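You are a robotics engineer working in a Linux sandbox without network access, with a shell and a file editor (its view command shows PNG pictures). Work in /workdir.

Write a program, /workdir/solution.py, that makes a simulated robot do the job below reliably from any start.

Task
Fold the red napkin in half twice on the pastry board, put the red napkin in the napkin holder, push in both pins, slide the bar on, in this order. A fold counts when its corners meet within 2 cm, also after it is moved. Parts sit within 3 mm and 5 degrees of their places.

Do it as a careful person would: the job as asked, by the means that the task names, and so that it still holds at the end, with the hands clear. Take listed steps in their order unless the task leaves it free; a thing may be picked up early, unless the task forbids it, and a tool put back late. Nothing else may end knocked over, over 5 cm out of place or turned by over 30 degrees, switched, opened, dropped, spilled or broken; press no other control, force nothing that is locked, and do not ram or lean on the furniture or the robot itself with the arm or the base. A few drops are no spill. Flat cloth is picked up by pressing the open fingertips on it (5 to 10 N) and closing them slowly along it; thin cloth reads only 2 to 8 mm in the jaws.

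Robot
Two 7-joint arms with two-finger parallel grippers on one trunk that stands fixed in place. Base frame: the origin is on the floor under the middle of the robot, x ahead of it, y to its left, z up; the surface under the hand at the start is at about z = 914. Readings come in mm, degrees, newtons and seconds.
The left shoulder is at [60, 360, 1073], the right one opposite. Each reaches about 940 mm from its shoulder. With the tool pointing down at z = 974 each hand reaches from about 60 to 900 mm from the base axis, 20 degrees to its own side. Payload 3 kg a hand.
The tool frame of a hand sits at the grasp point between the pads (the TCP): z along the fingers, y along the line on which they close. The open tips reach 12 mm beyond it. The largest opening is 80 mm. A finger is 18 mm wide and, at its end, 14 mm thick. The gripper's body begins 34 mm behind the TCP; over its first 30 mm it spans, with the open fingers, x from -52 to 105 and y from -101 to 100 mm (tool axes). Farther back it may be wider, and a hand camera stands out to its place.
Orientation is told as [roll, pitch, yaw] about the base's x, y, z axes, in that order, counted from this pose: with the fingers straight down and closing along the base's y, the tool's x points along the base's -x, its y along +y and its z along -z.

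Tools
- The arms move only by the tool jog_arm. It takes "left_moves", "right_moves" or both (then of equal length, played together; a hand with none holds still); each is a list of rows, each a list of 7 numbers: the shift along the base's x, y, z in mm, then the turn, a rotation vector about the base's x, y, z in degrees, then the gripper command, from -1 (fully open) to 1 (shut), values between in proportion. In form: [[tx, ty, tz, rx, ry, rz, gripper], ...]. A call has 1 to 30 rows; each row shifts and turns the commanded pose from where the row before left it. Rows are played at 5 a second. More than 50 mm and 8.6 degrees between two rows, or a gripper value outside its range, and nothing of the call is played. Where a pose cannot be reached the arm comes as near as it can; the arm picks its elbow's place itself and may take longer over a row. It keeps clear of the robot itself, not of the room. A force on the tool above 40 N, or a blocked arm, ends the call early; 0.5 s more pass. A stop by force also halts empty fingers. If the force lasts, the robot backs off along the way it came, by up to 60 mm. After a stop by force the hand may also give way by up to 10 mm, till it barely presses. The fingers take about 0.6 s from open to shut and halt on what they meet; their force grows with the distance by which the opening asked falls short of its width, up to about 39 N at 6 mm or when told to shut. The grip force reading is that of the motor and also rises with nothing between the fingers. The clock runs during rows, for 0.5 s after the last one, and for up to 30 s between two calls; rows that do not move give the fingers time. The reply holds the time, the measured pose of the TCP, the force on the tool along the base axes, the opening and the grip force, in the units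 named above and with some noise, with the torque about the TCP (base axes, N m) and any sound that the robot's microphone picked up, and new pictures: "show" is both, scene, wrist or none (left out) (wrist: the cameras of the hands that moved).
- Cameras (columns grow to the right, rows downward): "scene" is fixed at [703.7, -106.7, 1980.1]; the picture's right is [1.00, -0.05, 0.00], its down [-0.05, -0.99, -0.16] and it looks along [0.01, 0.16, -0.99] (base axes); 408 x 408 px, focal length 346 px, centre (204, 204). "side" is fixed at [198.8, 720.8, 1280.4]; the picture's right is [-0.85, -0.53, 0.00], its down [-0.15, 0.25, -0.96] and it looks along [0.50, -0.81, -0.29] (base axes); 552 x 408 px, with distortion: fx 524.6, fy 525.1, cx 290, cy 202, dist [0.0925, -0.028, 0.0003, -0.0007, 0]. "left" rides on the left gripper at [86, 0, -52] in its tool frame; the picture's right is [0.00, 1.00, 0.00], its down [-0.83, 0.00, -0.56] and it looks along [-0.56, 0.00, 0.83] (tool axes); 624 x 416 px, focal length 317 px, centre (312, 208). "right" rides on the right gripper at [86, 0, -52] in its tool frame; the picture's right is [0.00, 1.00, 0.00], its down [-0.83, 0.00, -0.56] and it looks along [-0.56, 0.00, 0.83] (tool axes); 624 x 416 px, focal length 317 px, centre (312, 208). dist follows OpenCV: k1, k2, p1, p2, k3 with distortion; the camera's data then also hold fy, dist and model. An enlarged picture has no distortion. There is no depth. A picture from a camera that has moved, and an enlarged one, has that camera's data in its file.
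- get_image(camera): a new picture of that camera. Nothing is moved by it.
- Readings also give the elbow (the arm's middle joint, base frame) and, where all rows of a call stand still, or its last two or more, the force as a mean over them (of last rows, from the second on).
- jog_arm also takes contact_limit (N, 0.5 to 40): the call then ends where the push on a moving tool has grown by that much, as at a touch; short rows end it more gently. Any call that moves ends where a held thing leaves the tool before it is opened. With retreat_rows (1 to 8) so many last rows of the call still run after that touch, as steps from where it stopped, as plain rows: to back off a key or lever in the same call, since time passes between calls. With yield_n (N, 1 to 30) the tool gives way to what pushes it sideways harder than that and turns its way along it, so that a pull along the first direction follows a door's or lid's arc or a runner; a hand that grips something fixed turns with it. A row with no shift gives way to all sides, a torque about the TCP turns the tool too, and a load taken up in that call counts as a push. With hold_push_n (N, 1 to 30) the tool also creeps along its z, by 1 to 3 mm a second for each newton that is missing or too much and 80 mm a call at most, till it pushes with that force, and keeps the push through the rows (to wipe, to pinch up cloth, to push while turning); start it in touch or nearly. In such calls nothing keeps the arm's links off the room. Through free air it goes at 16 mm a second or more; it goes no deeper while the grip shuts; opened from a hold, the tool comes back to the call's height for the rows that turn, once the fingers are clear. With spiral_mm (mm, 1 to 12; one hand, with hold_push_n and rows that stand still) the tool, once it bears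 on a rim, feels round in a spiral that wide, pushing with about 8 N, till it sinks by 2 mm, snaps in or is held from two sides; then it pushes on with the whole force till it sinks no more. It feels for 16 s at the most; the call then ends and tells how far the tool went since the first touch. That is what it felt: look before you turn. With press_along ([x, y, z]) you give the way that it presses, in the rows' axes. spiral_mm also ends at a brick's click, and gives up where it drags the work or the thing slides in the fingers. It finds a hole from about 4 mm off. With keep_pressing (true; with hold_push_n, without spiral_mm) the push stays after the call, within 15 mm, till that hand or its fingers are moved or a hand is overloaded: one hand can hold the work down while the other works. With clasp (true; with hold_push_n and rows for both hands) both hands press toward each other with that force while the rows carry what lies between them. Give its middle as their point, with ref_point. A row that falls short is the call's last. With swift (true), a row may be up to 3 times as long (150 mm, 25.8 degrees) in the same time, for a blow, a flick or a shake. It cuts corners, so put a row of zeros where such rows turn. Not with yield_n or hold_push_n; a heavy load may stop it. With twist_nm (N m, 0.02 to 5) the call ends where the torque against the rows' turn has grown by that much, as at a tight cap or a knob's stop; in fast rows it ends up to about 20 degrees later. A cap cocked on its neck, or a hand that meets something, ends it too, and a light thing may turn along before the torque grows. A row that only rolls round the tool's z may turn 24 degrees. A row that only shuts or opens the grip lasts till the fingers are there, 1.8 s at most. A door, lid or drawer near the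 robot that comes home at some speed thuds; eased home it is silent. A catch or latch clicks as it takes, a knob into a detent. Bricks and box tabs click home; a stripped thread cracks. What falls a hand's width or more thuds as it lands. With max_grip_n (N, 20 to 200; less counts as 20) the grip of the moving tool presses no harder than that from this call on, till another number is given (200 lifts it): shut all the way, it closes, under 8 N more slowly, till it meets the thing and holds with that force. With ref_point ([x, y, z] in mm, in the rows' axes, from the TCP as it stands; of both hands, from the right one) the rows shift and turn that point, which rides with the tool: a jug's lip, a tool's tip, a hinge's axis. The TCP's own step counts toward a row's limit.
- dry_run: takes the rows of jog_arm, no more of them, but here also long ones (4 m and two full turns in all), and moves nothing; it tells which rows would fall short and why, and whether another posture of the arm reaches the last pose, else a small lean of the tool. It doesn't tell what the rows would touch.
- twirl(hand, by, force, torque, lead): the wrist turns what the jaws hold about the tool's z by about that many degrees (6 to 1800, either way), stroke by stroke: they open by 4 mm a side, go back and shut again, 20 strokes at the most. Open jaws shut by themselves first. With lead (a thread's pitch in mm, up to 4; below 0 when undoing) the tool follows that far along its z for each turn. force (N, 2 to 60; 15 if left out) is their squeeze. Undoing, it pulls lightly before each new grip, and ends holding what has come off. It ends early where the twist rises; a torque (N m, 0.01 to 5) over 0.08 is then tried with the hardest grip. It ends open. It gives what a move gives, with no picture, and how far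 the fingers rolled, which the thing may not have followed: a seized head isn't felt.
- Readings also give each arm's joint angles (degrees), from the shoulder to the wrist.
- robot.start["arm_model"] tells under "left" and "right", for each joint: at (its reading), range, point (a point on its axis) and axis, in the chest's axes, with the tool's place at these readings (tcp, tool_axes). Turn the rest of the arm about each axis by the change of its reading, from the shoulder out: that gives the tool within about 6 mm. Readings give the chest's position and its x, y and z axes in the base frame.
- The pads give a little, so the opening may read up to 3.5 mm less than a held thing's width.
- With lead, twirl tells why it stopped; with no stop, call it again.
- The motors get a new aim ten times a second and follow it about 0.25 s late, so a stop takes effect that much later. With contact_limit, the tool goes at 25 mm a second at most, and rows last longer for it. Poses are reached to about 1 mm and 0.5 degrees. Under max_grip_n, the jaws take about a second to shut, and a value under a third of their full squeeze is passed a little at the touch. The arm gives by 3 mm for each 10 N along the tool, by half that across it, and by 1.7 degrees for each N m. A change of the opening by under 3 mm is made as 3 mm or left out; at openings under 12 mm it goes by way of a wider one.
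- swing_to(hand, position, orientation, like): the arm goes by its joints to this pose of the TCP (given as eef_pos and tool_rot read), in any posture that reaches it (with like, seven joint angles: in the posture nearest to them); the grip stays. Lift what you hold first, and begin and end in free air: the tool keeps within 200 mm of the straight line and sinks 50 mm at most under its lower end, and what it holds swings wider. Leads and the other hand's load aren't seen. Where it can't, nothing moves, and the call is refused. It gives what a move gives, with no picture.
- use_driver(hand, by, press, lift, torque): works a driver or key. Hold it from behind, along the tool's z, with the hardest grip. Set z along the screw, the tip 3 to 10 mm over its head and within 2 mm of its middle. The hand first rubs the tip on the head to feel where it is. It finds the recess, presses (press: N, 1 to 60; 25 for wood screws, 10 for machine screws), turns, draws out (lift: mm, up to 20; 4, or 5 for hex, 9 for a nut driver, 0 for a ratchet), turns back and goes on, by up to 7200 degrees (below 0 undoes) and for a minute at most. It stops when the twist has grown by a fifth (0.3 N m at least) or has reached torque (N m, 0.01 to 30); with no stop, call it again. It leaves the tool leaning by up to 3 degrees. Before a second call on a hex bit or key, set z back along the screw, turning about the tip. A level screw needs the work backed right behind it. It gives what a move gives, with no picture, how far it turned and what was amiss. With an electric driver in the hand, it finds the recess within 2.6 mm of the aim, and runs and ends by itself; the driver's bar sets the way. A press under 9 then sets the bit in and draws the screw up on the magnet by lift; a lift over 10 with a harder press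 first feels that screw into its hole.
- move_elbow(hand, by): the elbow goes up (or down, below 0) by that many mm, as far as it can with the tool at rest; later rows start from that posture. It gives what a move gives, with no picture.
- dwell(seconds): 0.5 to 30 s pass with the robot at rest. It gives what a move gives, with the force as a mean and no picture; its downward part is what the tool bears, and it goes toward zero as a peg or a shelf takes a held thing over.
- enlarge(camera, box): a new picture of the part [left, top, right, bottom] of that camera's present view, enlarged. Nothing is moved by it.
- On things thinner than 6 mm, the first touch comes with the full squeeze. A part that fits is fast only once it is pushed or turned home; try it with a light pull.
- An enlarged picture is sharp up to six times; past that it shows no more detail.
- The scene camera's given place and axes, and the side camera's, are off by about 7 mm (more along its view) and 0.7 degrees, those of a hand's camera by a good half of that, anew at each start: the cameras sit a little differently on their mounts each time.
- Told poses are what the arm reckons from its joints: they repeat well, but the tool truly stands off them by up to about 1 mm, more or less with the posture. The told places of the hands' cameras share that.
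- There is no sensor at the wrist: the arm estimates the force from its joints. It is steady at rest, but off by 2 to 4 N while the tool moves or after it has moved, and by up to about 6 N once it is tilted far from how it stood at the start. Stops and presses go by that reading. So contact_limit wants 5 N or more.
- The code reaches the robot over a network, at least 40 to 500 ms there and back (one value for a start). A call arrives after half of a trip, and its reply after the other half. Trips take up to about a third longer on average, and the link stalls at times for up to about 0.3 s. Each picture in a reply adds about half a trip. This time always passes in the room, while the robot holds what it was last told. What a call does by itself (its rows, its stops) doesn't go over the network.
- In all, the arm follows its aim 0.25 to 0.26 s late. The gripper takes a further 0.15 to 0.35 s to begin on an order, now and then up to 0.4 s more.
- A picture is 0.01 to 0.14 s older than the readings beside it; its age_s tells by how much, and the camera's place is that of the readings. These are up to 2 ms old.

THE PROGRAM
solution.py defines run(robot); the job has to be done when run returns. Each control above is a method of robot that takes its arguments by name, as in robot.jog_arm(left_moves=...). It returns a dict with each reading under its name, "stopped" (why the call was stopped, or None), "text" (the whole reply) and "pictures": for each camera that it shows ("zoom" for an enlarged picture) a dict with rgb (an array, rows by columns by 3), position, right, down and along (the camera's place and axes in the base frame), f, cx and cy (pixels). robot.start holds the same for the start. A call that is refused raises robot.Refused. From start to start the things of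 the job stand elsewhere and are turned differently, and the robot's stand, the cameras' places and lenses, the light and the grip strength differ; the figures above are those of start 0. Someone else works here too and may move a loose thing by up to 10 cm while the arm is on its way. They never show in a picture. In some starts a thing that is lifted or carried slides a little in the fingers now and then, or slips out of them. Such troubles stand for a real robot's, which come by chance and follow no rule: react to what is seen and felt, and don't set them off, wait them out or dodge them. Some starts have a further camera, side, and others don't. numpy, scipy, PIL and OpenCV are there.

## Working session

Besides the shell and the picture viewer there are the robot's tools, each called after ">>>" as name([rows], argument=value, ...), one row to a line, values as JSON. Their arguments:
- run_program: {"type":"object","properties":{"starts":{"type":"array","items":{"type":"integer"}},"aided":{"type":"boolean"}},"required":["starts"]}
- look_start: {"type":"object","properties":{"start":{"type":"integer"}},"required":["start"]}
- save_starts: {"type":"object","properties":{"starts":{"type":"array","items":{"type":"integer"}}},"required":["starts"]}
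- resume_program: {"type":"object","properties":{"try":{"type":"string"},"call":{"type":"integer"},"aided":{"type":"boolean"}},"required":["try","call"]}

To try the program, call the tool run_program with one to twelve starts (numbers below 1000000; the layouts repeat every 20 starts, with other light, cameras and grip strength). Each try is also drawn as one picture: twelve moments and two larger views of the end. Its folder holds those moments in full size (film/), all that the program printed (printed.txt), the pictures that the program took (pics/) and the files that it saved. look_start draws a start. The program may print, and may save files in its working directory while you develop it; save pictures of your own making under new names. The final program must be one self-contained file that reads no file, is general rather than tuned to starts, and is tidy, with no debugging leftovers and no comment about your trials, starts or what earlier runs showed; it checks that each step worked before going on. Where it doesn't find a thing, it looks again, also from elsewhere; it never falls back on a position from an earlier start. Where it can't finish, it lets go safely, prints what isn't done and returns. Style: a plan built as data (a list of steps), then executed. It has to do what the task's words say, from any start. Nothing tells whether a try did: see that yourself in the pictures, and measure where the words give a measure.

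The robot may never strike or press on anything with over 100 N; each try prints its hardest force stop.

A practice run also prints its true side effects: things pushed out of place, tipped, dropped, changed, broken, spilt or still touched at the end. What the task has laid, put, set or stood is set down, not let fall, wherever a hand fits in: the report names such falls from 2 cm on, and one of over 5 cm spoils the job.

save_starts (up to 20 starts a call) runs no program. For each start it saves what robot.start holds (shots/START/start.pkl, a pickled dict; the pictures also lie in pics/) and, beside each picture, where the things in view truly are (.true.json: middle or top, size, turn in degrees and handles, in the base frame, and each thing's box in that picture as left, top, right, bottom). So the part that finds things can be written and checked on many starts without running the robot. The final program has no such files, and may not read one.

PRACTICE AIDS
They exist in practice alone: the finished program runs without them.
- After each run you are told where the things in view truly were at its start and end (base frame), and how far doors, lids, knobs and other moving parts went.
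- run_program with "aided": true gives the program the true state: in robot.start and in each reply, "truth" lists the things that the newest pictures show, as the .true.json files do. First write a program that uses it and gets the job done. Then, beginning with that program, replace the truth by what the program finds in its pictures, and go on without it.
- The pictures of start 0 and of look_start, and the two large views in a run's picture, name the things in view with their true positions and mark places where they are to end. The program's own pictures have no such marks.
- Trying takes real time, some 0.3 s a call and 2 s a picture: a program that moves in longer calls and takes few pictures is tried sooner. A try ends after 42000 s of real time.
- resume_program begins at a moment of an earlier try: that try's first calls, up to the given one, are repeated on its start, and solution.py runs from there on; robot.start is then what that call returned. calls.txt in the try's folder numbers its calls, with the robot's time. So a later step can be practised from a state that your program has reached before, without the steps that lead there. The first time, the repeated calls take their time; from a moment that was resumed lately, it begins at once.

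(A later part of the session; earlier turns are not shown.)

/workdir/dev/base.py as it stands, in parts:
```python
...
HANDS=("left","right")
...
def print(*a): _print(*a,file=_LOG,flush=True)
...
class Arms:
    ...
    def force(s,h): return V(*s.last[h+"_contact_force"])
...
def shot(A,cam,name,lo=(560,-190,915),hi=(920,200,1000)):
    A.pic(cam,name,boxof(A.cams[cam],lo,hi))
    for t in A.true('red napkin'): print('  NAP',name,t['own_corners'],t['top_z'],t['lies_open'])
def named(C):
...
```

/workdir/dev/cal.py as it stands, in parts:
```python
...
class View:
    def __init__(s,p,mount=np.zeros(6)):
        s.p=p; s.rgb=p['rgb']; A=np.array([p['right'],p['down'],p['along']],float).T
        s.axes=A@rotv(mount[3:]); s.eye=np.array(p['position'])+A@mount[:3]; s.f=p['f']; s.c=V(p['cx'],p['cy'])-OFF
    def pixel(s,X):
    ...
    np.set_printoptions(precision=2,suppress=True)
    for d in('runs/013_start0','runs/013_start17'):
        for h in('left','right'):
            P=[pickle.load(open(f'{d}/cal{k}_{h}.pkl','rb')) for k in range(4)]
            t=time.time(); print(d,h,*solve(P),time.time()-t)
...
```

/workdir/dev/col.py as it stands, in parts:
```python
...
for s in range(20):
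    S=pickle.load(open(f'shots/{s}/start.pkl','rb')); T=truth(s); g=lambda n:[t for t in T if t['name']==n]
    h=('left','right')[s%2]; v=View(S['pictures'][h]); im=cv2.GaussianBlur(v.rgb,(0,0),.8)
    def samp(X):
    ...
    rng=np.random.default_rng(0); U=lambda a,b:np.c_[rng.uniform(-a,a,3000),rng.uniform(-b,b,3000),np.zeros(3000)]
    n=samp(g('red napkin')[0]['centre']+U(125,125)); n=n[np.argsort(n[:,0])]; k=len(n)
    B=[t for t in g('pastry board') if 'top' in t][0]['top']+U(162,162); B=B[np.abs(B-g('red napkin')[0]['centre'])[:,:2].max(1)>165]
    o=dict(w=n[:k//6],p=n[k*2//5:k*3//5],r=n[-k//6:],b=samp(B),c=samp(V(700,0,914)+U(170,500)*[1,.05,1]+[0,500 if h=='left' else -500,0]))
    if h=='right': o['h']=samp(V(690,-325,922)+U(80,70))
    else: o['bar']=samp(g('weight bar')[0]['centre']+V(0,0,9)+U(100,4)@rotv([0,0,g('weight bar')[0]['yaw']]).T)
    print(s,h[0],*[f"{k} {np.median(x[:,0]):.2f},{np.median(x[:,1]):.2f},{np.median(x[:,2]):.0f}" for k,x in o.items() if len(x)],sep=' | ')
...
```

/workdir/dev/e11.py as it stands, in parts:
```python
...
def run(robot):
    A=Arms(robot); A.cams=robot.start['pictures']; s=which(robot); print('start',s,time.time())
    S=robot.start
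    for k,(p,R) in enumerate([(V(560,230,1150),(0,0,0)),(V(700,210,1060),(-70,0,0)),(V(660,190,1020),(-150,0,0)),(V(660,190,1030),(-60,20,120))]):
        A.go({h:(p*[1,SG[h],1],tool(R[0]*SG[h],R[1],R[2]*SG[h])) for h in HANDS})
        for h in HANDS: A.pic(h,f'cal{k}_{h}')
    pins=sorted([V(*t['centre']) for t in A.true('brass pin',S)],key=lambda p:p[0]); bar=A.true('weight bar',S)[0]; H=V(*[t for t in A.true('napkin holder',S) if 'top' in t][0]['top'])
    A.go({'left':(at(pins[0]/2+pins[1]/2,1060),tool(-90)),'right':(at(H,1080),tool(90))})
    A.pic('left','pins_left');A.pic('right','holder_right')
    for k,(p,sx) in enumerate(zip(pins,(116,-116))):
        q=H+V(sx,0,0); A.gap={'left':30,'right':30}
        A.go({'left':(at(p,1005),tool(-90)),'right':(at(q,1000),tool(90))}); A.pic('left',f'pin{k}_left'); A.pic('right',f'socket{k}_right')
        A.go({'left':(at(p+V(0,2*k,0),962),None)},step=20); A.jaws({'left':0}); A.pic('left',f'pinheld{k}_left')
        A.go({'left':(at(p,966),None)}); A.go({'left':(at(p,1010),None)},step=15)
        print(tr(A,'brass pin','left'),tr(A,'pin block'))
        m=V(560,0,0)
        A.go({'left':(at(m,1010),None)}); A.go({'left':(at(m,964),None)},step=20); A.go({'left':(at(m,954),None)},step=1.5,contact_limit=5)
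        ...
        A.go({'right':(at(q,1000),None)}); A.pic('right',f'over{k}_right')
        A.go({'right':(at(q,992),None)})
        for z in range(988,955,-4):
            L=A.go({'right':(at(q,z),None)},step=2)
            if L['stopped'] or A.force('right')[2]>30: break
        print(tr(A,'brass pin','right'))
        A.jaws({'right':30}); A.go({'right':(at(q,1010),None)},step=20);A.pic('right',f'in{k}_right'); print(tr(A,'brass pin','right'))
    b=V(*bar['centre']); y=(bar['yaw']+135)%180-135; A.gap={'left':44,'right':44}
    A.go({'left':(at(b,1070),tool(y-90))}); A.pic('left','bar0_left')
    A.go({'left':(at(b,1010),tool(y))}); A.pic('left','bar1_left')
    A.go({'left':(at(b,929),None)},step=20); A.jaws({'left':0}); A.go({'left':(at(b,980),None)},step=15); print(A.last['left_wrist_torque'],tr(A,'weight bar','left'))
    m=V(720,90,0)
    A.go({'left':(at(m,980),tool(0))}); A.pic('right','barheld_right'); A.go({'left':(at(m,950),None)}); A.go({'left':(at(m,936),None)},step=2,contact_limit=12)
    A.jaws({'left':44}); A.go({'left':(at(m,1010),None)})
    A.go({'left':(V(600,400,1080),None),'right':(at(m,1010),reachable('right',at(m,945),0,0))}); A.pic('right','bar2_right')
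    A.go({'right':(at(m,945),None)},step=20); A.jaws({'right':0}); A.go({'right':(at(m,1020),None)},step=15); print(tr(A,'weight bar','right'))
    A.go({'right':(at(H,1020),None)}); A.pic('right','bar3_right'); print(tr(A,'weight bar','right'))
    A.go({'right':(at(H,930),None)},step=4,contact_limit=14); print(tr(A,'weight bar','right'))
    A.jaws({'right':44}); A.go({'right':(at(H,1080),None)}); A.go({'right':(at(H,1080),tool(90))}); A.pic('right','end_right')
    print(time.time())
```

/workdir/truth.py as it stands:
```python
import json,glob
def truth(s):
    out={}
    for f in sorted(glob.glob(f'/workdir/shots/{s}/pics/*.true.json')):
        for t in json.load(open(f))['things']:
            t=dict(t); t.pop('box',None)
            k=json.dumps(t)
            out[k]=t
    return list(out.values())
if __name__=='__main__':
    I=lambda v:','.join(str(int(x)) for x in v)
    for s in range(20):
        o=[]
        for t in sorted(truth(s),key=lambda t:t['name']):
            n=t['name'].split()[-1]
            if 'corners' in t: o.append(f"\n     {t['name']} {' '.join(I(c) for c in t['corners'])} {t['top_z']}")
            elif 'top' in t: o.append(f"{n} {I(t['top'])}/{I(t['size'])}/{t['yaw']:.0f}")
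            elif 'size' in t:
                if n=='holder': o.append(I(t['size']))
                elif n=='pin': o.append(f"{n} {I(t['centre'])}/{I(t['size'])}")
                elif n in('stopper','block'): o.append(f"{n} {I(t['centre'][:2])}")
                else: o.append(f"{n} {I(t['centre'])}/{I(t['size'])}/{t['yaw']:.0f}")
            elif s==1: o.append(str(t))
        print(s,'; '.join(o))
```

View /workdir/v/g.png

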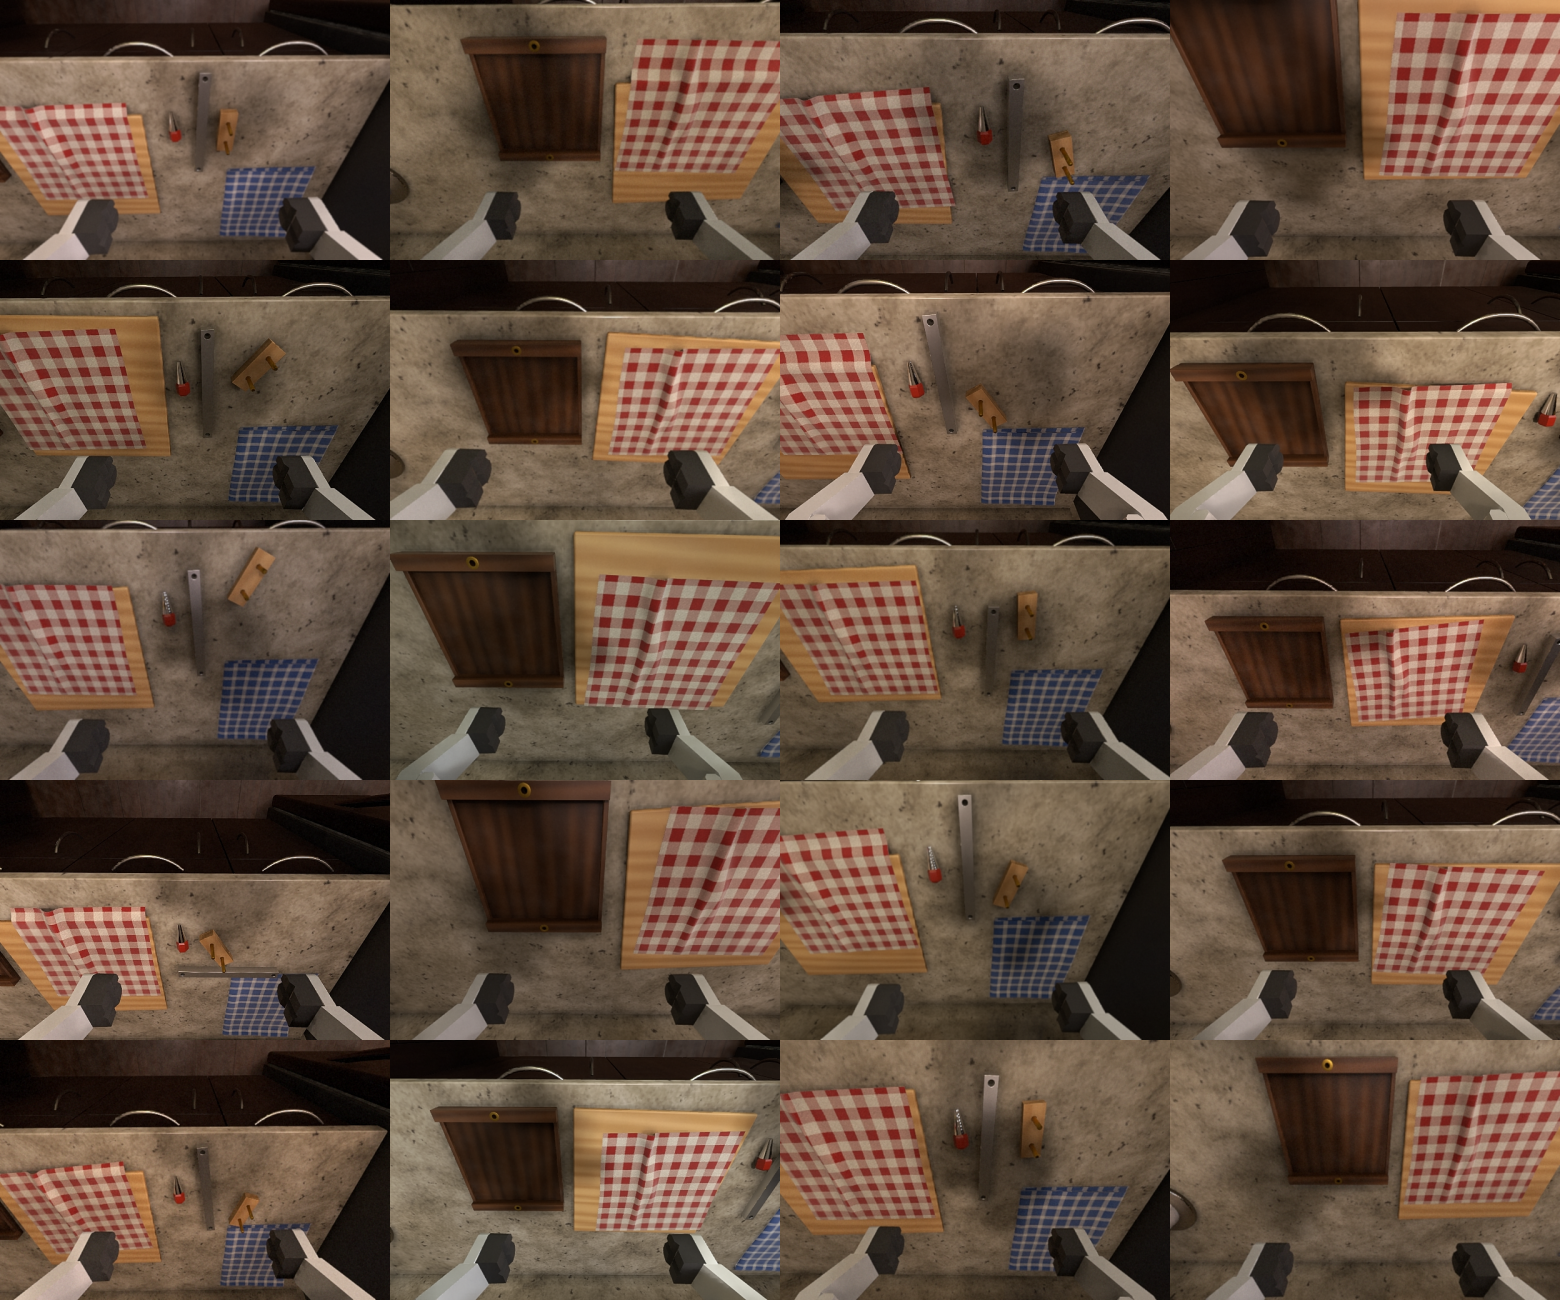

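```bash
mkdir -p /workdir/src && cd /workdir && cat > src/1_head.py <<'E'
"""Fold the napkin twice, lay it in its holder, push in the pins, slide the bar on.

Everything is found with the two hand cameras, which are first calibrated on the counter.
Neither arm reaches both the parts and the holder, so the left hand sets each part down on
the cleared board and the right hand takes it from there.
Units are mm, degrees and newtons, in the base frame.
"""
import itertools
import math
from typing import Callable, NamedTuple

import cv2
import numpy as np
from scipy.optimize import least_squares, minimize
from scipy.spatial.transform import Rotation

LEFT, RIGHT = HANDS = ("left", "right")
SIDE = {LEFT: 1, RIGHT: -1}
OTHER = {LEFT: RIGHT, RIGHT: LEFT}
X, Y, Z = np.eye(3)

# The robot.
DOWN = np.diag([-1.0, 1.0, -1.0])
SHOULDER = {h: np.array([60.0, 360.0 * SIDE[h], 1073.0]) for h in HANDS}
FLANGE, WRIST_OFFSET, WRIST_REACH = 207, 88, 703
TIP = 12                # from the TCP to the fingertips
FINGER = (18, 14)       # width and thickness of a fingertip
STIFFNESS = 2.3         # N for each mm that a hand is told to go into a surface
EMPTY_GAP = 0.9         # shut jaws that read less hold nothing

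# The things.
COUNTER = 914
BOARD_SIZE, BOARD_TOP = 350, COUNTER + 12
HOLDER_FLOOR, HOLDER_TOP, HOLDER_INSIDE = COUNTER + 8, COUNTER + 26, 210
BLOCK_TOP, BLOCK_DEPTH = COUNTER + 20, 16
PIN_LENGTH, PIN_RADIUS, PIN_SPACING, SOCKET_DEPTH = 56, 4, 232, 18
BAR_LENGTH, BAR_WIDTH, BAR_HEIGHT = 254, 22, 18


class Failed(Exception):
    """A step did not work."""


# ---------------------------------------------------------------- geometry

def vec(*values):
    return np.array(values, float)


def norm(v):
    return float(np.linalg.norm(v))


def unit(v):
    return v / norm(v)


def at(p, z):
    return vec(p[0], p[1], z)


def heading(v):
    return math.degrees(math.atan2(v[1], v[0]))


def toward(angle):
    return vec(math.cos(math.radians(angle)), math.sin(math.radians(angle)), 0)


def wrap(angle, period):
    return (angle + period / 2) % period - period / 2


def turn(rotvec):
    return Rotation.from_rotvec(rotvec, degrees=True).as_matrix()


def turn_between(a, b):
    return Rotation.from_matrix(b @ a.T).as_rotvec(degrees=True)


def tool(yaw, lean=0.0, azimuth=None):
    """Axes of a hand that points down, yawed, with its fingers then leant toward an azimuth."""
    azimuth = yaw if azimuth is None else azimuth
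    return turn(lean * toward(azimuth - 90)) @ turn(yaw * Z) @ DOWN


def in_reach(hand, p, axes):
    z = axes[:, 2]
    d = p - FLANGE * z - SHOULDER[hand]
    return math.hypot(d @ z, norm(d - (d @ z) * z) - WRIST_OFFSET) < WRIST_REACH


def least_lean(hand, *stops):
    """The smallest lean with which a hand reaches every (point, yaw, azimuth)."""
    for lean in range(41):
        if all(in_reach(hand, p, tool(yaw, lean, azimuth)) for p, yaw, azimuth in stops):
            return lean
    raise Failed(f"the {hand} hand does not reach that far")


def tip_drop(axes, gap):
    """How far the lowest corner of the fingertips lies below the TCP."""
    return float(np.abs(axes[2]) @ [FINGER[0] / 2, gap / 2 + FINGER[1], TIP])


class Rect(NamedTuple):
    """A level rectangle: u runs along its length and w across it, to the left of u."""
    centre: np.ndarray
    yaw: float
    length: float = 0.0
    width: float = 0.0

    @property
    def u(self):
        return toward(self.yaw)

    @property
    def w(self):
        return toward(self.yaw + 90)

    def point(self, along, across=0.0, up=0.0):
        return self.centre + self.u * along + self.w * across + Z * up

    def corner(self, end, side):
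        return self.point(end * self.length / 2, side * self.width / 2)

    def margin(self, p):
        """How far points lie inside the nearest edge."""
        d = p - self.centre
        return np.minimum(self.length / 2 - np.abs(d @ self.u), self.width / 2 - np.abs(d @ self.w))


def bounding_rect(points, yaw=0.0):
    """The smallest rectangle round the points, with u within 45 degrees of yaw."""
    yaw += wrap(cv2.minAreaRect(points[:, :2].astype(np.float32))[2] - yaw, 90)
    axes = turn(yaw * Z)
    low, high = (points @ axes).min(0), (points @ axes).max(0)
    return Rect(axes @ (low + high) / 2, yaw, *(high - low)[:2])


E
cat > src/2_arms.py <<'E'
# ---------------------------------------------------------------- motion

class Arms:
    """Moves the hands to absolute poses, keeping track of what they were last told."""

    def __init__(self, robot):
        self.robot = robot
        self.reply = robot.start
        self.aim = {h: self.pose(h) for h in HANDS}
        self.opening = {h: self.gap(h) for h in HANDS}

    def pos(self, hand):
        return vec(*self.reply[hand + "_eef_pos"])

    def pose(self, hand):
        angles = self.reply[hand + "_tool_rot"]
        return self.pos(hand), Rotation.from_euler("xyz", angles, degrees=True).as_matrix() @ DOWN

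    def gap(self, hand):
        return self.reply[hand + "_finger_gap"]

    def load(self, hand):
        return self.reply[hand + "_contact_force"][2]

    def holds(self, hand):
        return self.opening[hand] == 0 and self.gap(hand) > EMPTY_GAP

    def play(self, paths, **options):
        """Play equally long lists of poses. Tells whether the hands got to their end."""
        for first in range(0, len(next(iter(paths.values()))), 30):
            moves = {}
            for hand, path in paths.items():
                poses = [self.aim[hand]] + path[first:first + 30]
                grip = 1 - self.opening[hand] / 40
                moves[hand + "_moves"] = [np.r_[q - p, turn_between(a, b), grip].tolist()
                                          for (p, a), (q, b) in zip(poses, poses[1:])]
                self.aim[hand] = poses[-1]
            self.reply = self.robot.jog_arm(**moves, **options)
            astray = any(norm(self.aim[h][0] - self.pos(h)) > 14 for h in paths)
            if self.reply["stopped"] or "out of reach" in self.reply["text"] or astray:
                self.aim.update({h: self.pose(h) for h in paths})
                return False
        return True

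    def attempt(self, goals, step=40.0, **options):
        """Take each hand through (waypoints..., end axes or None) in straight lines."""
        routes = {h: [self.aim[h][0], *goal[:-1]] for h, goal in goals.items()}
        turns = {h: np.zeros(3) if goal[-1] is None else turn_between(self.aim[h][1], goal[-1])
                 for h, goal in goals.items()}
        legs = np.max([np.linalg.norm(np.diff(r, axis=0), axis=1) for r in routes.values()], 0)
        legs += 1e-3
        rows = max(legs.sum() / step, max(norm(t) for t in turns.values()) / 8.2)
        counts = np.ceil(rows * legs / legs.sum()).astype(int)
        paths = {}
        for hand, route in routes.items():
            points = [a + (b - a) * k / n for a, b, n in zip(route, route[1:], counts)
                      for k in range(1, n + 1)]
            paths[hand] = [(p, turn(turns[hand] * k / len(points)) @ self.aim[hand][1])
                           for k, p in enumerate(points, 1)]
        return self.play(paths, **options)

    def move(self, goals, step=40.0, **options):
        if not self.attempt(goals, step, **options):
            raise Failed(self.reply["stopped"] or "a hand fell short of its goal")

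    def shift(self, offsets, step=40.0):
        self.move({h: (self.aim[h][0] + d, None) for h, d in offsets.items()}, step)

    def jaws(self, hands, opening, rows=1):
        self.opening.update(dict.fromkeys(hands, opening))
        self.play({h: [self.aim[h]] * rows for h in hands})

    def press(self, forces, surface, most=10.0):
        """Lower the fingertips on a surface till each hand pushes with its force.

        Gives for each hand the commanded height at which it would just touch.
        """
        level = {h: surface + tip_drop(self.aim[h][1], self.opening[h]) for h in forces}
        self.move({h: (at(self.aim[h][0], level[h] + 14), at(self.aim[h][0], level[h] + 4), None)
                   for h in forces}, step=25)
        free = {h: self.load(h) for h in forces}
        down = {h: 4 + forces[h] / STIFFNESS for h in forces}
        for _ in range(6):
            self.shift({h: -Z * d for h, d in down.items()}, step=4)
            push = {h: self.load(h) - free[h] for h in forces}
            down = {h: float(np.clip((forces[h] - push[h]) / STIFFNESS, -2.5, 2.5))
                    for h in forces if not -1.5 < push[h] - forces[h] < 3}
            if any(self.aim[h][0][2] < level[h] - most for h in down):
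                raise Failed("the fingertips felt nothing under them")
            if not down:
                break
        return {h: self.aim[h][0][2] + push[h] / STIFFNESS for h in forces}


E
cat > src/3_vision.py <<'E'
# ---------------------------------------------------------------- pictures

def tones(rgb):
    """Redness, yellowness and lightness of each pixel, as logarithms."""
    r, g, b = np.log(cv2.GaussianBlur(rgb.astype(np.float32), (0, 0), 0.8) + 4).transpose(2, 0, 1)
    return np.dstack([r - g, g - b, r])


def stone_tone(rgb):
    """The tones of the counter in a picture; all colours are judged against them."""
    t = tones(rgb).reshape(-1, 3)
    t = t[(t[:, 0] < 0.35) & (t[:, 1] > -0.05) & (t[:, 1] < 0.38) & (t[:, 2] > 3.9)]
    if len(t) < 1000:
        raise Failed("the counter is not in view")
    return np.median(t, 0)


class View:
    """A hand camera's picture, with the camera's place corrected for its mount."""

    def __init__(self, picture, pose, gap, mount=np.zeros(6), stone=np.zeros(3)):
        self.f = vec(picture["f"], picture.get("fy", picture["f"]))
        self.middle = vec(picture["cx"], picture["cy"]) - 0.5
        self.rgb = np.ascontiguousarray(picture["rgb"])
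        if "dist" in picture:
            lens = np.vstack([np.c_[np.diag(self.f), self.middle], Z])
            self.rgb = cv2.undistort(self.rgb, lens, vec(*picture["dist"]))
        self.told = (vec(*picture["position"]),
                     np.array([picture[k] for k in ("right", "down", "along")], float).T)
        self.set_mount(mount)
        self.tones = (tones(self.rgb) - stone).astype(np.float32)
        self.clear = np.ones(self.rgb.shape[:2], np.uint8)
        finger = [(-3, 14), (16, 14), (-3, -12), (5, -40), (36, -40)]
        for side in (-1, 1):
            body = np.array([(x, side * (gap / 2 + y), z) for y, z in finger for x in (-11, 11)])
            shape = self.pixel(pose[0] + body @ pose[1].T).astype(np.int32)
            cv2.fillConvexPoly(self.clear, cv2.convexHull(shape), 0)

    def set_mount(self, mount):
        eye, axes = self.told
        self.eye, self.axes = eye + axes @ mount[:3], axes @ turn(mount[3:])

    def pixel(self, points):
        d = (points - self.eye) @ self.axes
        return self.middle + self.f * d[..., :2] / np.maximum(d[..., 2:], 1)

    def point(self, pixels, z):
        d = (pixels - self.middle) / self.f @ self.axes[:, :2].T + self.axes[:, 2]
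        return self.eye + d * (z - self.eye[2]) / d[..., 2:]

    def sample(self, points):
        """The tones at a grid of points, and which of them the camera sees."""
        u, v = self.pixel(points).astype(np.float32).transpose(2, 0, 1)
        return (cv2.remap(self.tones, u, v, cv2.INTER_LINEAR, borderMode=cv2.BORDER_REPLICATE),
                cv2.remap(self.clear, u, v, cv2.INTER_NEAREST) > 0)


class Map:
    """A level rectangle as seen from straight above, each spot taken from the nearest view."""

    def __init__(self, views, area, cell=1.0):
        self.cell = cell
        along, across = np.meshgrid(np.arange(-area.length / 2, area.length / 2, cell),
                                    np.arange(-area.width / 2, area.width / 2, cell))
        self.points = area.point(along[..., None], across[..., None])
        merged = np.zeros(self.points.shape, np.float32)
        nearest = np.full(along.shape, np.inf)
        for view in views:
            colour, seen = view.sample(self.points)
            distance = np.where(seen, np.linalg.norm(self.points - view.eye, axis=2), np.inf)
            merged = np.where((distance < nearest)[..., None], colour, merged)
            nearest = np.minimum(distance, nearest)
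        self.seen = np.isfinite(nearest)
        self.red, self.yellow, self.light = cv2.split(merged)


def morph(mask, operation, size):
    disc = cv2.getStructuringElement(cv2.MORPH_ELLIPSE, (size, size))
    return cv2.morphologyEx(mask.astype(np.uint8), operation, disc) > 0


def patches(mask, least):
    """The connected parts of a mask with at least so many cells, largest first."""
    _, labels, stats, _ = cv2.connectedComponentsWithStats(mask.astype(np.uint8))
    sizes = stats[1:, cv2.CC_STAT_AREA]
    return [labels == k + 1 for k in np.argsort(-sizes)[:20] if sizes[k] >= least]


def peaks(score, least, count, apart=9):
    """Rows and columns of the highest local maxima."""
    top = (score >= cv2.dilate(score, np.ones((apart, apart)))) & (score > least)
    cells = np.argwhere(top)[np.argsort(-score[top])[:count]]
    return cells[:, 0], cells[:, 1]


def worktop(z):
    """The stretch of counter that the arms can work on."""
    return Rect(vec(740, 0, z), 0, 560, 1300)


def matching_pixels(a, b):
    """Pairs of pixels at which two views show the same speck on the counter."""
    half, search = 14, 16
    maps = [Map([view], worktop(COUNTER + 4)) for view in (a, b)]
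    detail = [cv2.GaussianBlur(m.light - m.red, (0, 0), 1.2)
              - cv2.GaussianBlur(m.light - m.red, (0, 0), 7) for m in maps]
    both = cv2.erode((maps[0].seen & maps[1].seen).astype(np.uint8), np.ones((41, 41)))
    wide = half + search
    both = np.pad(both[wide:-wide, wide:-wide], wide)
    specks = cv2.goodFeaturesToTrack(detail[0], 250, 0.002, 14, mask=both, blockSize=9)
    pairs = []
    for x, y in [] if specks is None else specks[:, 0].astype(int):
        score = cv2.matchTemplate(detail[1][y - wide:y + wide + 1, x - wide:x + wide + 1],
                                  detail[0][y - half:y + half + 1, x - half:x + half + 1],
                                  cv2.TM_CCOEFF_NORMED)
        j, i = np.unravel_index(score.argmax(), score.shape)
        if score[j, i] > 0.8 and 0 < i < 2 * search and 0 < j < 2 * search:
            fine = [(p - r) / (2 * (p - 2 * q + r) - 1e-9)
                    for p, q, r in (score[j, i - 1:i + 2], score[j - 1:j + 2, i])]
            spot = maps[0].points[y, x]
            pairs.append([a.pixel(spot), b.pixel(spot + at(vec(i, j) - search + fine, 0))])
    return np.reshape(pairs, (-1, 2, 2))


def fit_mount(views):
    """The shift and turn of a camera on its mount that make its views agree."""
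    pairs = [(a, b, matching_pixels(a, b)) for a, b in itertools.combinations(views, 2)]
    if sum(len(pixels) for _, _, pixels in pairs) < 40:
        raise Failed("the hand camera's views have too little in common")

    def misfit(mount):
        for view in views:
            view.set_mount(mount)
        errors = [0.3 * mount / vec(4, 4, 4, 0.4, 0.4, 0.4)]
        for a, b, pixels in pairs:
            low, high = [(a.point(pixels[:, 0], z) - b.point(pixels[:, 1], z))[:, :2]
                         for z in (COUNTER, COUNTER + 1)]
            rate = high - low
            height = -(low * rate).sum(1) / ((rate * rate).sum(1) + 5e-4)
            errors += [(low + rate * height[:, None]).ravel(), 0.2 * np.tanh(height / 3)]
        return np.concatenate(errors)

    return least_squares(misfit, np.zeros(6), loss="soft_l1", f_scale=0.4).x


# ---------------------------------------------------------------- finding things

def dyed_cloth(top):
    """The napkin's lattice of red and pink stripes in a map."""
    dyed = (top.red - 1.3 * top.yellow > 0.13) & (top.yellow < 0.07) & (top.light > -1.3)
    parts = patches(morph(dyed & top.seen, cv2.MORPH_OPEN, 3), 500)
    reds = [np.count_nonzero(part & (top.red > 0.5)) for part in parts]
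    if not parts or max(reds) < 150:
        raise Failed("the napkin is not in view")
    return parts[int(np.argmax(reds))]


def pale_wood(top):
    return top.seen & (top.yellow > 0.16) & (top.yellow - top.red > 0.03) & (top.light > -0.75)


def find_board(views):
    top = Map(views, worktop(BOARD_TOP))
    wood = morph(pale_wood(top), cv2.MORPH_OPEN, 5)
    covered = morph(wood | dyed_cloth(top), cv2.MORPH_CLOSE, 9)
    for part in patches(covered, 30000):
        if np.any(part & wood):
            board = bounding_rect(top.points[part & wood])
            if max(abs(board.length - BOARD_SIZE), abs(board.width - BOARD_SIZE)) < 16:
                return Rect(board.centre, board.yaw, BOARD_SIZE, BOARD_SIZE)
    raise Failed("the pastry board is not in full view")


def napkin_outline(views, ground):
    """Points on the napkin's visible edge, as it lies on the board or the holder's floor."""
    top = Map(views, Rect(ground.point(0, 0, 2), ground.yaw, ground.length + 220,
                          ground.width + 220))
    dyed = dyed_cloth(top)
    shade = cv2.blur(top.light * dyed, (61, 61)) / (cv2.blur(dyed * 1.0, (61, 61)) + 1e-6)
    white = (top.seen & (top.yellow < 0.1) & (top.light > shade - 0.15)
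             & (ground.margin(top.points) > 5) & morph(dyed, cv2.MORPH_DILATE, 41))
    cloth = morph(morph(dyed | white, cv2.MORPH_CLOSE, 3), cv2.MORPH_OPEN, 3)
    cloth = max(patches(cloth, 100), key=lambda part: np.count_nonzero(part & dyed))
    contours, _ = cv2.findContours(cloth.astype(np.uint8), cv2.RETR_EXTERNAL, cv2.CHAIN_APPROX_NONE)
    x, y = max(contours, key=len)[:, 0].T
    visible = morph(top.seen, cv2.MORPH_ERODE, 5)[y, x]
    if not visible.any():
        raise Failed("the napkin's edge is not in view")
    return top.points[y[visible], x[visible]]


def napkin_corner(outline, guess, out_a, out_b):
    """Where the two edges meet that face out_a and out_b, near a guess."""
    near = outline[np.linalg.norm((outline - guess)[:, :2], axis=1) < 50]
    if len(near) < 20:
        raise Failed("the napkin's corner is not where it was")
    tip = near[np.argmax(near @ (out_a + out_b))]
    if norm((tip - guess)[:2]) > 42:
        raise Failed("the napkin's corner is not where it was")
    near = outline[np.linalg.norm(outline - tip, axis=1) < 28] - tip
    return tip + sum(out * np.percentile(near @ out, 92) for out in (out_a, out_b))


def ring_kernel(cell, *bands):
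    """A filter that adds up weighted means over (inner radius, outer radius, weight) bands."""
    n = math.ceil(max(band[1] for band in bands) / cell) + 1
    radius = np.hypot(*np.mgrid[-n:n + 1, -n:n + 1])
    kernel = np.zeros(radius.shape)
    for inner, outer, weight in bands:
        band = np.clip(np.minimum(radius - inner / cell, outer / cell - radius) + 0.5, 0, 1)
        kernel += weight * band / band.sum()
    return kernel


def find_rings(views, area, cell):
    """Middles of the brass rings in an area, the clearest first."""
    top = Map(views, area, cell)
    brass = np.clip((top.yellow - top.red - 0.05) / 0.3, 0, 1) * top.seen
    score = cv2.filter2D(brass, -1, ring_kernel(cell, (5, 8, 1), (8, 11, -1)))
    return top.points[peaks(score, 0.3, 12, round(12 / cell))]


def find_holder(views, area=worktop(HOLDER_TOP), cell=1.0):
    """The holder's floor, with u along the line through its two sockets."""
    for a, b in itertools.combinations(find_rings(views, area, cell), 2):
        if abs(norm(a - b) - PIN_SPACING) < 7:
            holder = Rect(at((a + b) / 2, HOLDER_FLOOR), wrap(heading(b - a), 180),
                          HOLDER_INSIDE, HOLDER_INSIDE)
            walls = [Map(views, Rect(p, holder.yaw, 10, 180), 2) for p in (a, b)]
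            if all(np.median(wall.red[wall.seen]) > 0.06 for wall in walls):
                return holder
    raise Failed("the napkin holder's sockets are not in view")


def brass_streaks(view):
    """The pixels of each patch of brass in a view."""
    red, yellow, light = cv2.split(view.tones)
    brass = (yellow - 0.5 * red > 0.42) & (light > -1.9) & (view.clear > 0)
    brass = morph(morph(brass, cv2.MORPH_CLOSE, 5), cv2.MORPH_OPEN, 3)
    return [np.argwhere(part)[:, ::-1].astype(float) for part in patches(brass, 60)]


def fit_silhouette(view, corners, start, inside):
    """Fit a convex body to a picture. Gives its parameters and the contrast along its edge.

    corners(parameters) are the body's points; inside(tones) is 1 on it and 0 beside it.
    """
    image = cv2.GaussianBlur(inside(view.tones).astype(np.float32), (0, 0), 1.2)

    def contrast(parameters):
        hull = cv2.convexHull(view.pixel(corners(parameters)).astype(np.float32))[:, 0]
        sides = np.roll(hull, -1, 0) - hull
        lengths = np.linalg.norm(sides, axis=1) + 1e-6
        ends = np.cumsum(lengths)
        way = (np.arange(400) + 0.5) / 400 * ends[-1]
        k = np.searchsorted(ends, way)
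        edge = hull[k] + sides[k] * (1 - (ends[k] - way) / lengths[k])[:, None]
        out = sides[k][:, ::-1] * [1, -1] / lengths[k][:, None]
        u, v = np.float32([edge - 1.5 * out, edge + 1.5 * out]).transpose(2, 0, 1)
        values = cv2.remap(image, u, v, cv2.INTER_LINEAR)
        seen = cv2.remap(view.clear, u, v, cv2.INTER_NEAREST).all(0)
        return float(np.mean((values[0] - values[1]) * seen))

    simplex = np.vstack([start, start + np.eye(len(start))])
    best = minimize(lambda p: -contrast(p), start, method="Nelder-Mead",
                    options=dict(initial_simplex=simplex, xatol=0.03, fatol=1e-4))
    return best.x, -best.fun


def brassy(t):
    return np.clip((t[..., 1] - 0.5 * t[..., 0] - 0.27) / 0.3, 0, 1)


def upright_pins(view, ground, height):
    """Feet of the pins that stand so high above a level."""
    rim = np.array([toward(a) for a in range(0, 360, 20)])
    body = np.vstack([rim * PIN_RADIUS, rim * PIN_RADIUS + Z * (height - 1),
                      rim * (PIN_RADIUS - 1) + Z * height])
    feet = []
    for pixels in brass_streaks(view):
        low, high = view.point(pixels, ground), view.point(pixels, ground + height)
        away = unit(at(low.mean(0) - view.eye, 0))
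        by_foot = ((low - view.eye) @ away).min() + PIN_RADIUS
        by_head = ((high - view.eye) @ away).max() - PIN_RADIUS
        guess = at(view.eye + away * by_head, ground)
        if abs(by_foot - by_head) < 10 and worktop(ground).margin(guess) > 0:
            foot, contrast = fit_silhouette(view, lambda p: at(p, ground) + body, guess[:2], brassy)
            if contrast > 0.25:
                feet.append(at(foot, ground))
    return feet


def find_bar(view, ground):
    """The bar as it lies on a level: two dark holes on a smooth grey strip with straight edges."""
    top = Map([view], worktop(ground + BAR_HEIGHT))
    grey = (np.abs(top.red) < 0.12) & (np.abs(top.yellow) < 0.15) & top.seen
    darkness = cv2.filter2D(top.light, -1, ring_kernel(1, (0, 4.5, -1), (6, 9, 1)))
    darkness *= cv2.filter2D(grey * np.float32(1), -1, ring_kernel(1, (6, 9, 1))) > 0.6
    cells = peaks(darkness, 0.08, 150)
    holes = zip(top.points[cells], darkness[cells])
    best, bar = 0.0, None
    for (a, dark_a), (b, dark_b) in itertools.combinations(holes, 2):
        if abs(norm(a - b) - PIN_SPACING) < 7 and dark_a + dark_b > 0.5:
            found = Rect(at((a + b) / 2, ground), wrap(heading(b - a), 180), BAR_LENGTH, BAR_WIDTH)
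            strip = Map([view], Rect((a + b) / 2, found.yaw, 210, 35))
            if strip.seen.mean() < 0.9 or np.abs([strip.red, strip.yellow])[:, 11:25].mean() > 0.08:
                continue
            slope = np.abs(cv2.blur(strip.light[2:] - strip.light[:-2], (31, 1)))
            edges = [np.median(band.max(0)) for band in (slope[2:10], slope[-10:-2])]
            grain = np.abs(np.diff(strip.light[11:25, ::3], 2, axis=1)).mean()
            score = math.sqrt(edges[0] * edges[1] * dark_a * dark_b) / (grain + 0.01)
            if score > best:
                best, bar = score, found
    if best < 1.2:
        raise Failed("the bar is not in view")
    return bar


def bar_on_wood(view, guess):
    """The exact place of the bar, from its outline against the board."""
    def corners(p):
        bar = guess._replace(centre=guess.point(p[0], p[1]), yaw=guess.yaw + p[2] / 2)
        return np.array([bar.corner(end, side) + Z * z
                         for end in (-1, 1) for side in (-1, 1) for z in (0, BAR_HEIGHT)])

    p, contrast = fit_silhouette(view, corners, np.zeros(3),
                                 lambda t: np.clip((0.27 - t[..., 1]) / 0.22, 0, 1))
    if contrast < 0.2:
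        raise Failed("the bar's outline is not clear")
    return guess._replace(centre=guess.point(p[0], p[1]), yaw=guess.yaw + p[2] / 2)


E
cat > dev/t1.py <<'E'
import sys,pickle,glob,time; sys.path[:0]=['.']
from truth import truth
exec(''.join(open(f).read() for f in sorted(glob.glob('src/[123]_*.py'))).replace("    if best < 1.2","    global BEST; BEST=best\n    if best < 1.2"))
np.set_printoptions(precision=1,suppress=True,linewidth=200)
def posefrom(p):
    y=vec(*p['right']); z=vec(*p['along'])*.8283-vec(*p['down'])*.5602; x=np.cross(y,z); R=np.c_[x,y,z]
    return vec(*p['position'])-R@[86,0,-52],R
def mk(p,gap=80,mount=np.zeros(6),stone=None):
    if isinstance(p,str): p=pickle.load(open(p,'rb'))
    v=View(p,posefrom(p),gap,mount,stone_tone(p['rgb']) if stone is None else stone); v.truth=p.get('truth'); return v
def tr(f,*a):
    try: return f(*a)
    except Failed as e: return None
if __name__=='__main__':
  for s in range(20):
    S=pickle.load(open(f'shots/{s}/start.pkl','rb')); T=truth(s); g=lambda n,k='centre':[t for t in T if t['name']==n and k in t]
    vs=[mk(S['pictures'][h]) for h in HANDS]; o=[s]; t0=time.time()
    b=tr(find_board,vs); B=g('pastry board','top')[0]
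    o.append('board '+(f"{(b.centre-B['top'])[:2]} {wrap(b.yaw-B['yaw'],90):.1f}" if b else '-'))
    n=bounding_rect(napkin_outline(vs,Rect(vec(*B['top']),B['yaw']+90,350,350))); N=bounding_rect(np.array(g('red napkin')[0]['own_corners']))
    o.append(f"nap {(n.centre-N.centre)[:2]} {n.yaw-N.yaw:.1f} {n.length:.0f} {n.width:.0f}")
    h=tr(find_holder,vs[1:]); o.append('hold '+(f"{(h.centre-g('napkin holder')[0]['centre'])[:2]} {h.yaw:.1f}" if h else '-'))
    b=tr(find_bar,vs[0],914); B=g('weight bar')[0]; o.append(f'bar {BEST:.1f} '+(f"{(b.centre-B['centre'])[:2]} {wrap(b.yaw-B['yaw'],180):.1f}" if b else '-'))
    P=[vec(*t['centre']) for t in g('brass pin')]
    o.append('pins '+' '.join(str(min([(f-p)[:2] for p in P] or [f[:2]],key=norm)) for f in upright_pins(vs[0],934,40)))
    print(*o,f'{time.time()-t0:.1f}',sep=' | ')
  for d in('runs/013_start0','runs/013_start17'):
    M={};St={}
    for h in HANDS:
        vs=[mk(f'{d}/cal{k}_{h}.pkl') for k in range(4)]; St[h]=stone_tone(vs[0].rgb); t0=time.time(); M[h]=fit_mount(vs); print(h,M[h][:3],M[h][3:]*10,time.time()-t0)
    L=lambda n,g:mk(f'{d}/{n}.pkl',g,M[n.split('_')[1]],St[n.split('_')[1]])
    for n,g in(('cal0_left',80),('pins_left',80),('pin0_left',30),('pin1_left',30)): v=L(n,g); print(n,upright_pins(v,934,40),[t['centre'] for t in v.truth if t['name']=='brass pin'])
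    for n in('stood0_left','stood0_right','stood1_left','stood1_right'): print(n,upright_pins(L(n,30),914,56))
    for n in('in0_right','in1_right','end_right'): print(n,upright_pins(L(n,30),940,38))
    for n in('socket0_right','socket1_right','over0_right','over1_right','in0_right','holder_right','end_right'): print(n,find_rings([L(n,30)],Rect(vec(690,-300,940),0,300,60),.25).tolist())
    for n in('cal0_left','pins_left','bar0_left'): print(n,tr(find_bar,L(n,80),914),BEST)
E
python3 dev/t1.py
```

```text
0 | board [-3.1  1. ] -0.0 | nap [-3.5  3.3] -0.9 307 291 | hold [-1.  -1.5] -0.2 | bar 1.6 [-155.    82.5] -81.6 | pins [-2.1  0.4] [-2.7  1. ] | 1.0
1 | board [-4.2  4.2] 0.6 | nap [-2.7  3.5] -0.3 306 289 | hold [2. 8.] 0.5 | bar 1.9 [-6.5  0.5] 0.2 | pins [-8.   0.4] [-7.7  1.4] | 0.9
2 | board [-5.9 -0.6] 0.3 | nap [-6.  -0.6] 0.6 298 299 | hold [-0.5 -3.5] -0.2 | bar 2.6 [-4.5  1. ] -0.0 | pins [-3.3  0.2] | 1.0
3 | board [ 6.6 -4.7] 0.3 | nap [ 4.1 -0.9] 0.5 307 293 | hold - | bar 2.4 [ 4.5 -0.5] 0.3 | pins [ 5.  -3.5] [ 4.1 -2.8] | 0.9
4 | board [0.9 3.9] 0.3 | nap [1.9 3.4] 0.4 303 291 | hold [1. 0.] -0.5 | bar 2.4 [1.  3.5] 0.2 | pins [-0.5  2. ] [-1.1  2.5] | 1.1
5 | board - | nap [1.3 1.2] -1.8 313 290 | hold [-5.  -5.5] 0.2 | bar 2.4 [ 7. -2.] 0.3 | pins [ 4.7 -1.2] [ 4.4 -0.5] | 1.0
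6 | board [-4.5  5. ] 0.0 | nap [-5.4  5.5] 0.1 306 298 | hold [-2.5 -2.5] -0.2 | bar 2.5 [-6.5  2.5] 0.3 | pins [-7.9  1.3] [-9.7  1.1] | 1.1
7 | board [-5.4 -1. ] -0.7 | nap [-4.7 -3.2] 0.4 304 300 | hold - | bar 1.2 - | pins [-2.4 -0.8] [-1.4  0.1] | 1.0
8 | board [-1.  -1.8] -0.2 | nap [-2.3  0.2] -1.3 312 289 | hold [-8.  -2.5] -0.7 | bar 1.7 [ 3.  -3.5] 0.2 | pins [ 1.2 -4.7] [ 1.2 -3.9] | 1.1
9 | board - | nap [-4.3 -7.8] -2.1 305 289 | hold [-0.5 -3. ] -1.0 | bar 0.0 - | pins [-1.2  0.2] | 0.8
10 | board - | nap [ 4.1 -0.4] 0.7 306 303 | hold [ 7.5 -7. ] 0.0 | bar 1.1 - | pins [-1.   6.1] [-1.   5.9] | 1.1
11 | board - | nap [-0.7  4. ] -1.9 306 300 | hold - | bar 2.0 [3.5 3.5] -0.3 | pins [3.7 1.8] [3.6 1.9] | 1.0
12 | board [0.2 1.8] 0.8 | nap [-2.3  2. ] -0.4 317 288 | hold [ 2.  -3.5] -0.2 | bar 1.6 [-270.5   31.5] 6.1 | pins [-2.6 -0.3] [-1.9 -0.5] | 1.0
13 | board [1.  0.1] 0.2 | nap [ 3.6 -0.9] 0.0 300 288 | hold [1.5 0.5] -0.7 | bar 2.7 [ 1.5 -3. ] -0.5 | pins [ 3.5 -3.9] [ 1.6 -4.8] | 1.1
14 | board [5.  2.4] 0.0 | nap [3.  3.7] -1.1 302 292 | hold [5.5 2. ] -1.0 | bar 3.6 [3.5 1. ] 0.5 | pins [ 3.2 -0.5] [1.9 0.3] | 1.1
15 | board [-10.   3.] 0.0 | nap [-4.3  0.3] 0.6 302 288 | hold [-0.5  4. ] 0.0 | bar 1.2 [-9.5 -2. ] -0.0 | pins [-7.6 -2.5] [-9. -3.] | 0.9
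16 | board [-3.  -2.5] 0.4 | nap [-1.6 -2.6] -0.0 309 294 | hold [ 2.  -5.5] -1.2 | bar 1.6 [-6.  -5.5] 0.3 | pins [-8.  -8.3] | 0.9
17 | board [-5.1  0.9] -0.6 | nap [ 0.2 -1.9] 1.1 304 298 | hold [ 0.5 -1. ] -1.0 | bar 2.5 [-3.5  1.5] -0.3 | pins [-3.3  1.6] [-4.1  2.1] | 0.7
18 | board [-3.1  2.5] -0.6 | nap [-0.7  1.7] 0.1 296 299 | hold [ 0. -1.] -0.5 | bar 2.5 [-1.5  1.5] 0.2 | pins [-1.4  0.8] [0.3 0.9] | 0.6
19 | board [5.4 5.6] 0.1 | nap [6.4 8.7] 0.1 306 297 | hold [6.  1.5] -0.7 | bar 2.0 [5.  3.5] -0.2 | pins [4.5 1.6] [4.5 2.8] | 0.7
left [-1.8 -1.9  6.3] [-2.1  1.7  5.8] 1.5402252674102783
right [0.1 2.1 1.6] [ 0.3 -1.4  1. ] 1.4982833862304688
cal0_left [array([645.4, 367.9, 934. ]), array([694.7, 366.2, 934. ])] [[647.0, 370.0, 946.0], [697.0, 368.0, 946.0]]
pins_left [array([695.9, 369.3, 934. ]), array([646.9, 370.6, 934. ])] [[647.0, 370.0, 946.0], [697.0, 368.0, 946.0]]
pin0_left [array([695.5, 369.4, 934. ]), array([646.5, 371.1, 934. ])] [[647.0, 370.0, 946.0], [697.0, 368.0, 946.0]]
pin1_left [array([696.5, 369.5, 934. ])] [[807.0, -300.0, 950.0], [697.0, 368.0, 946.0]]
stood0_left [array([560.1,   1.4, 914. ])]
stood0_right [array([559.7,  -1.3, 914. ])]
stood1_left [array([559.7,   0.1, 914. ])]
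stood1_right [array([559.1,  -2.8, 914. ])]
in0_right [array([ 806.2, -301.4,  940. ])]
in1_right [array([ 575.2, -301.8,  940. ]), array([ 481.6, -264.4,  940. ])]
end_right [array([ 806. , -300.6,  940. ]), array([ 576.4, -301.8,  940. ])]
socket0_right [[805.5, -301.25, 940.0], [805.25, -301.0, 940.0], [805.5, -301.0, 940.0]]
socket1_right [[573.5, -301.0, 940.0], [573.75, -301.0, 940.0], [574.0, -301.0, 940.0]]
over0_right [[805.25, -301.75, 940.0]]
over1_right [[573.75, -301.75, 940.0]]
in0_right [[805.75, -302.0, 940.0]]
holder_right [[573.0, -301.5, 940.0], [805.0, -300.5, 940.0], [805.0, -300.25, 940.0], [805.0, -300.0, 940.0]]
end_right [[575.75, -301.5, 940.0], [805.5, -301.0, 940.0], [552.25, -281.25, 940.0], [830.0, -280.75, 940.0]]
cal0_left Rect(centre=array([664., 313., 914.]), yaw=-2.489552921999149, length=254, width=22) 2.0104537
pins_left Rect(centre=array([664.5, 314.5, 914. ]), yaw=-2.7500851749124138, length=254, width=22) 4.0685325
bar0_left Rect(centre=array([664.5, 314.5, 914. ]), yaw=-2.7500851749124138, length=254, width=22) 9.562588
left [-1.4  1.8  5.3] [ 1.8 -2.9  2.5] 1.4979043006896973
right [-2.4 -2.3 -1.7] [-2.   0.4 -1.4] 1.5066487789154053
cal0_left [array([606.5, 378.9, 934. ]), array([651.6, 399. , 934. ])] [[608.0, 382.0, 946.0], [654.0, 402.0, 946.0]]
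pins_left [array([652.7, 402.9, 934. ]), array([608. , 382.5, 934. ])] [[608.0, 382.0, 946.0], [654.0, 402.0, 946.0]]
pin0_left [array([652. , 403.1, 934. ]), array([607.8, 382.9, 934. ])] [[608.0, 382.0, 946.0], [654.0, 402.0, 946.0]]
pin1_left [array([653.2, 403.4, 934. ])] [[807.0, -300.0, 950.0], [654.0, 402.0, 946.0]]
stood0_left [array([560.4,   0.5, 914. ])]
stood0_right [array([560.9,  -2.3, 914. ])]
stood1_left [array([559.7,   0.2, 914. ])]
stood1_right [array([560.3,  -2.6, 914. ])]
in0_right [array([ 806.5, -301.8,  940. ])]
in1_right [array([ 576. , -301.9,  940. ]), array([ 500.2, -292.4,  940. ])]
end_right []
socket0_right [[805.0, -302.25, 940.0], [805.25, -302.25, 940.0], [805.5, -302.25, 940.0], [805.0, -302.0, 940.0], [805.25, -302.0, 940.0], [805.5, -302.0, 940.0], [805.25, -301.75, 940.0], [805.5, -301.75, 940.0]]
socket1_right [[574.0, -301.25, 940.0], [574.25, -301.25, 940.0], [574.5, -301.25, 940.0], [574.25, -301.0, 940.0], [574.5, -301.0, 940.0]]
over0_right [[805.25, -303.0, 940.0]]
over1_right [[573.75, -302.0, 940.0]]
in0_right [[806.0, -302.5, 940.0]]
holder_right [[573.5, -301.0, 940.0], [805.75, -302.0, 940.0], [805.75, -301.75, 940.0]]
end_right [[823.0, -291.5, 940.0], [552.75, -279.25, 940.0], [830.0, -280.75, 940.0]]
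cal0_left Rect(centre=array([724. , 300.5, 914. ]), yaw=0.24911051515290694, length=254, width=22) 2.375196
pins_left Rect(centre=array([725., 303., 914.]), yaw=0.5025816667210279, length=254, width=22) 5.163801
bar0_left Rect(centre=array([727. , 302.5, 914. ]), yaw=0.25129566720895014, length=254, width=22) 7.592138
```

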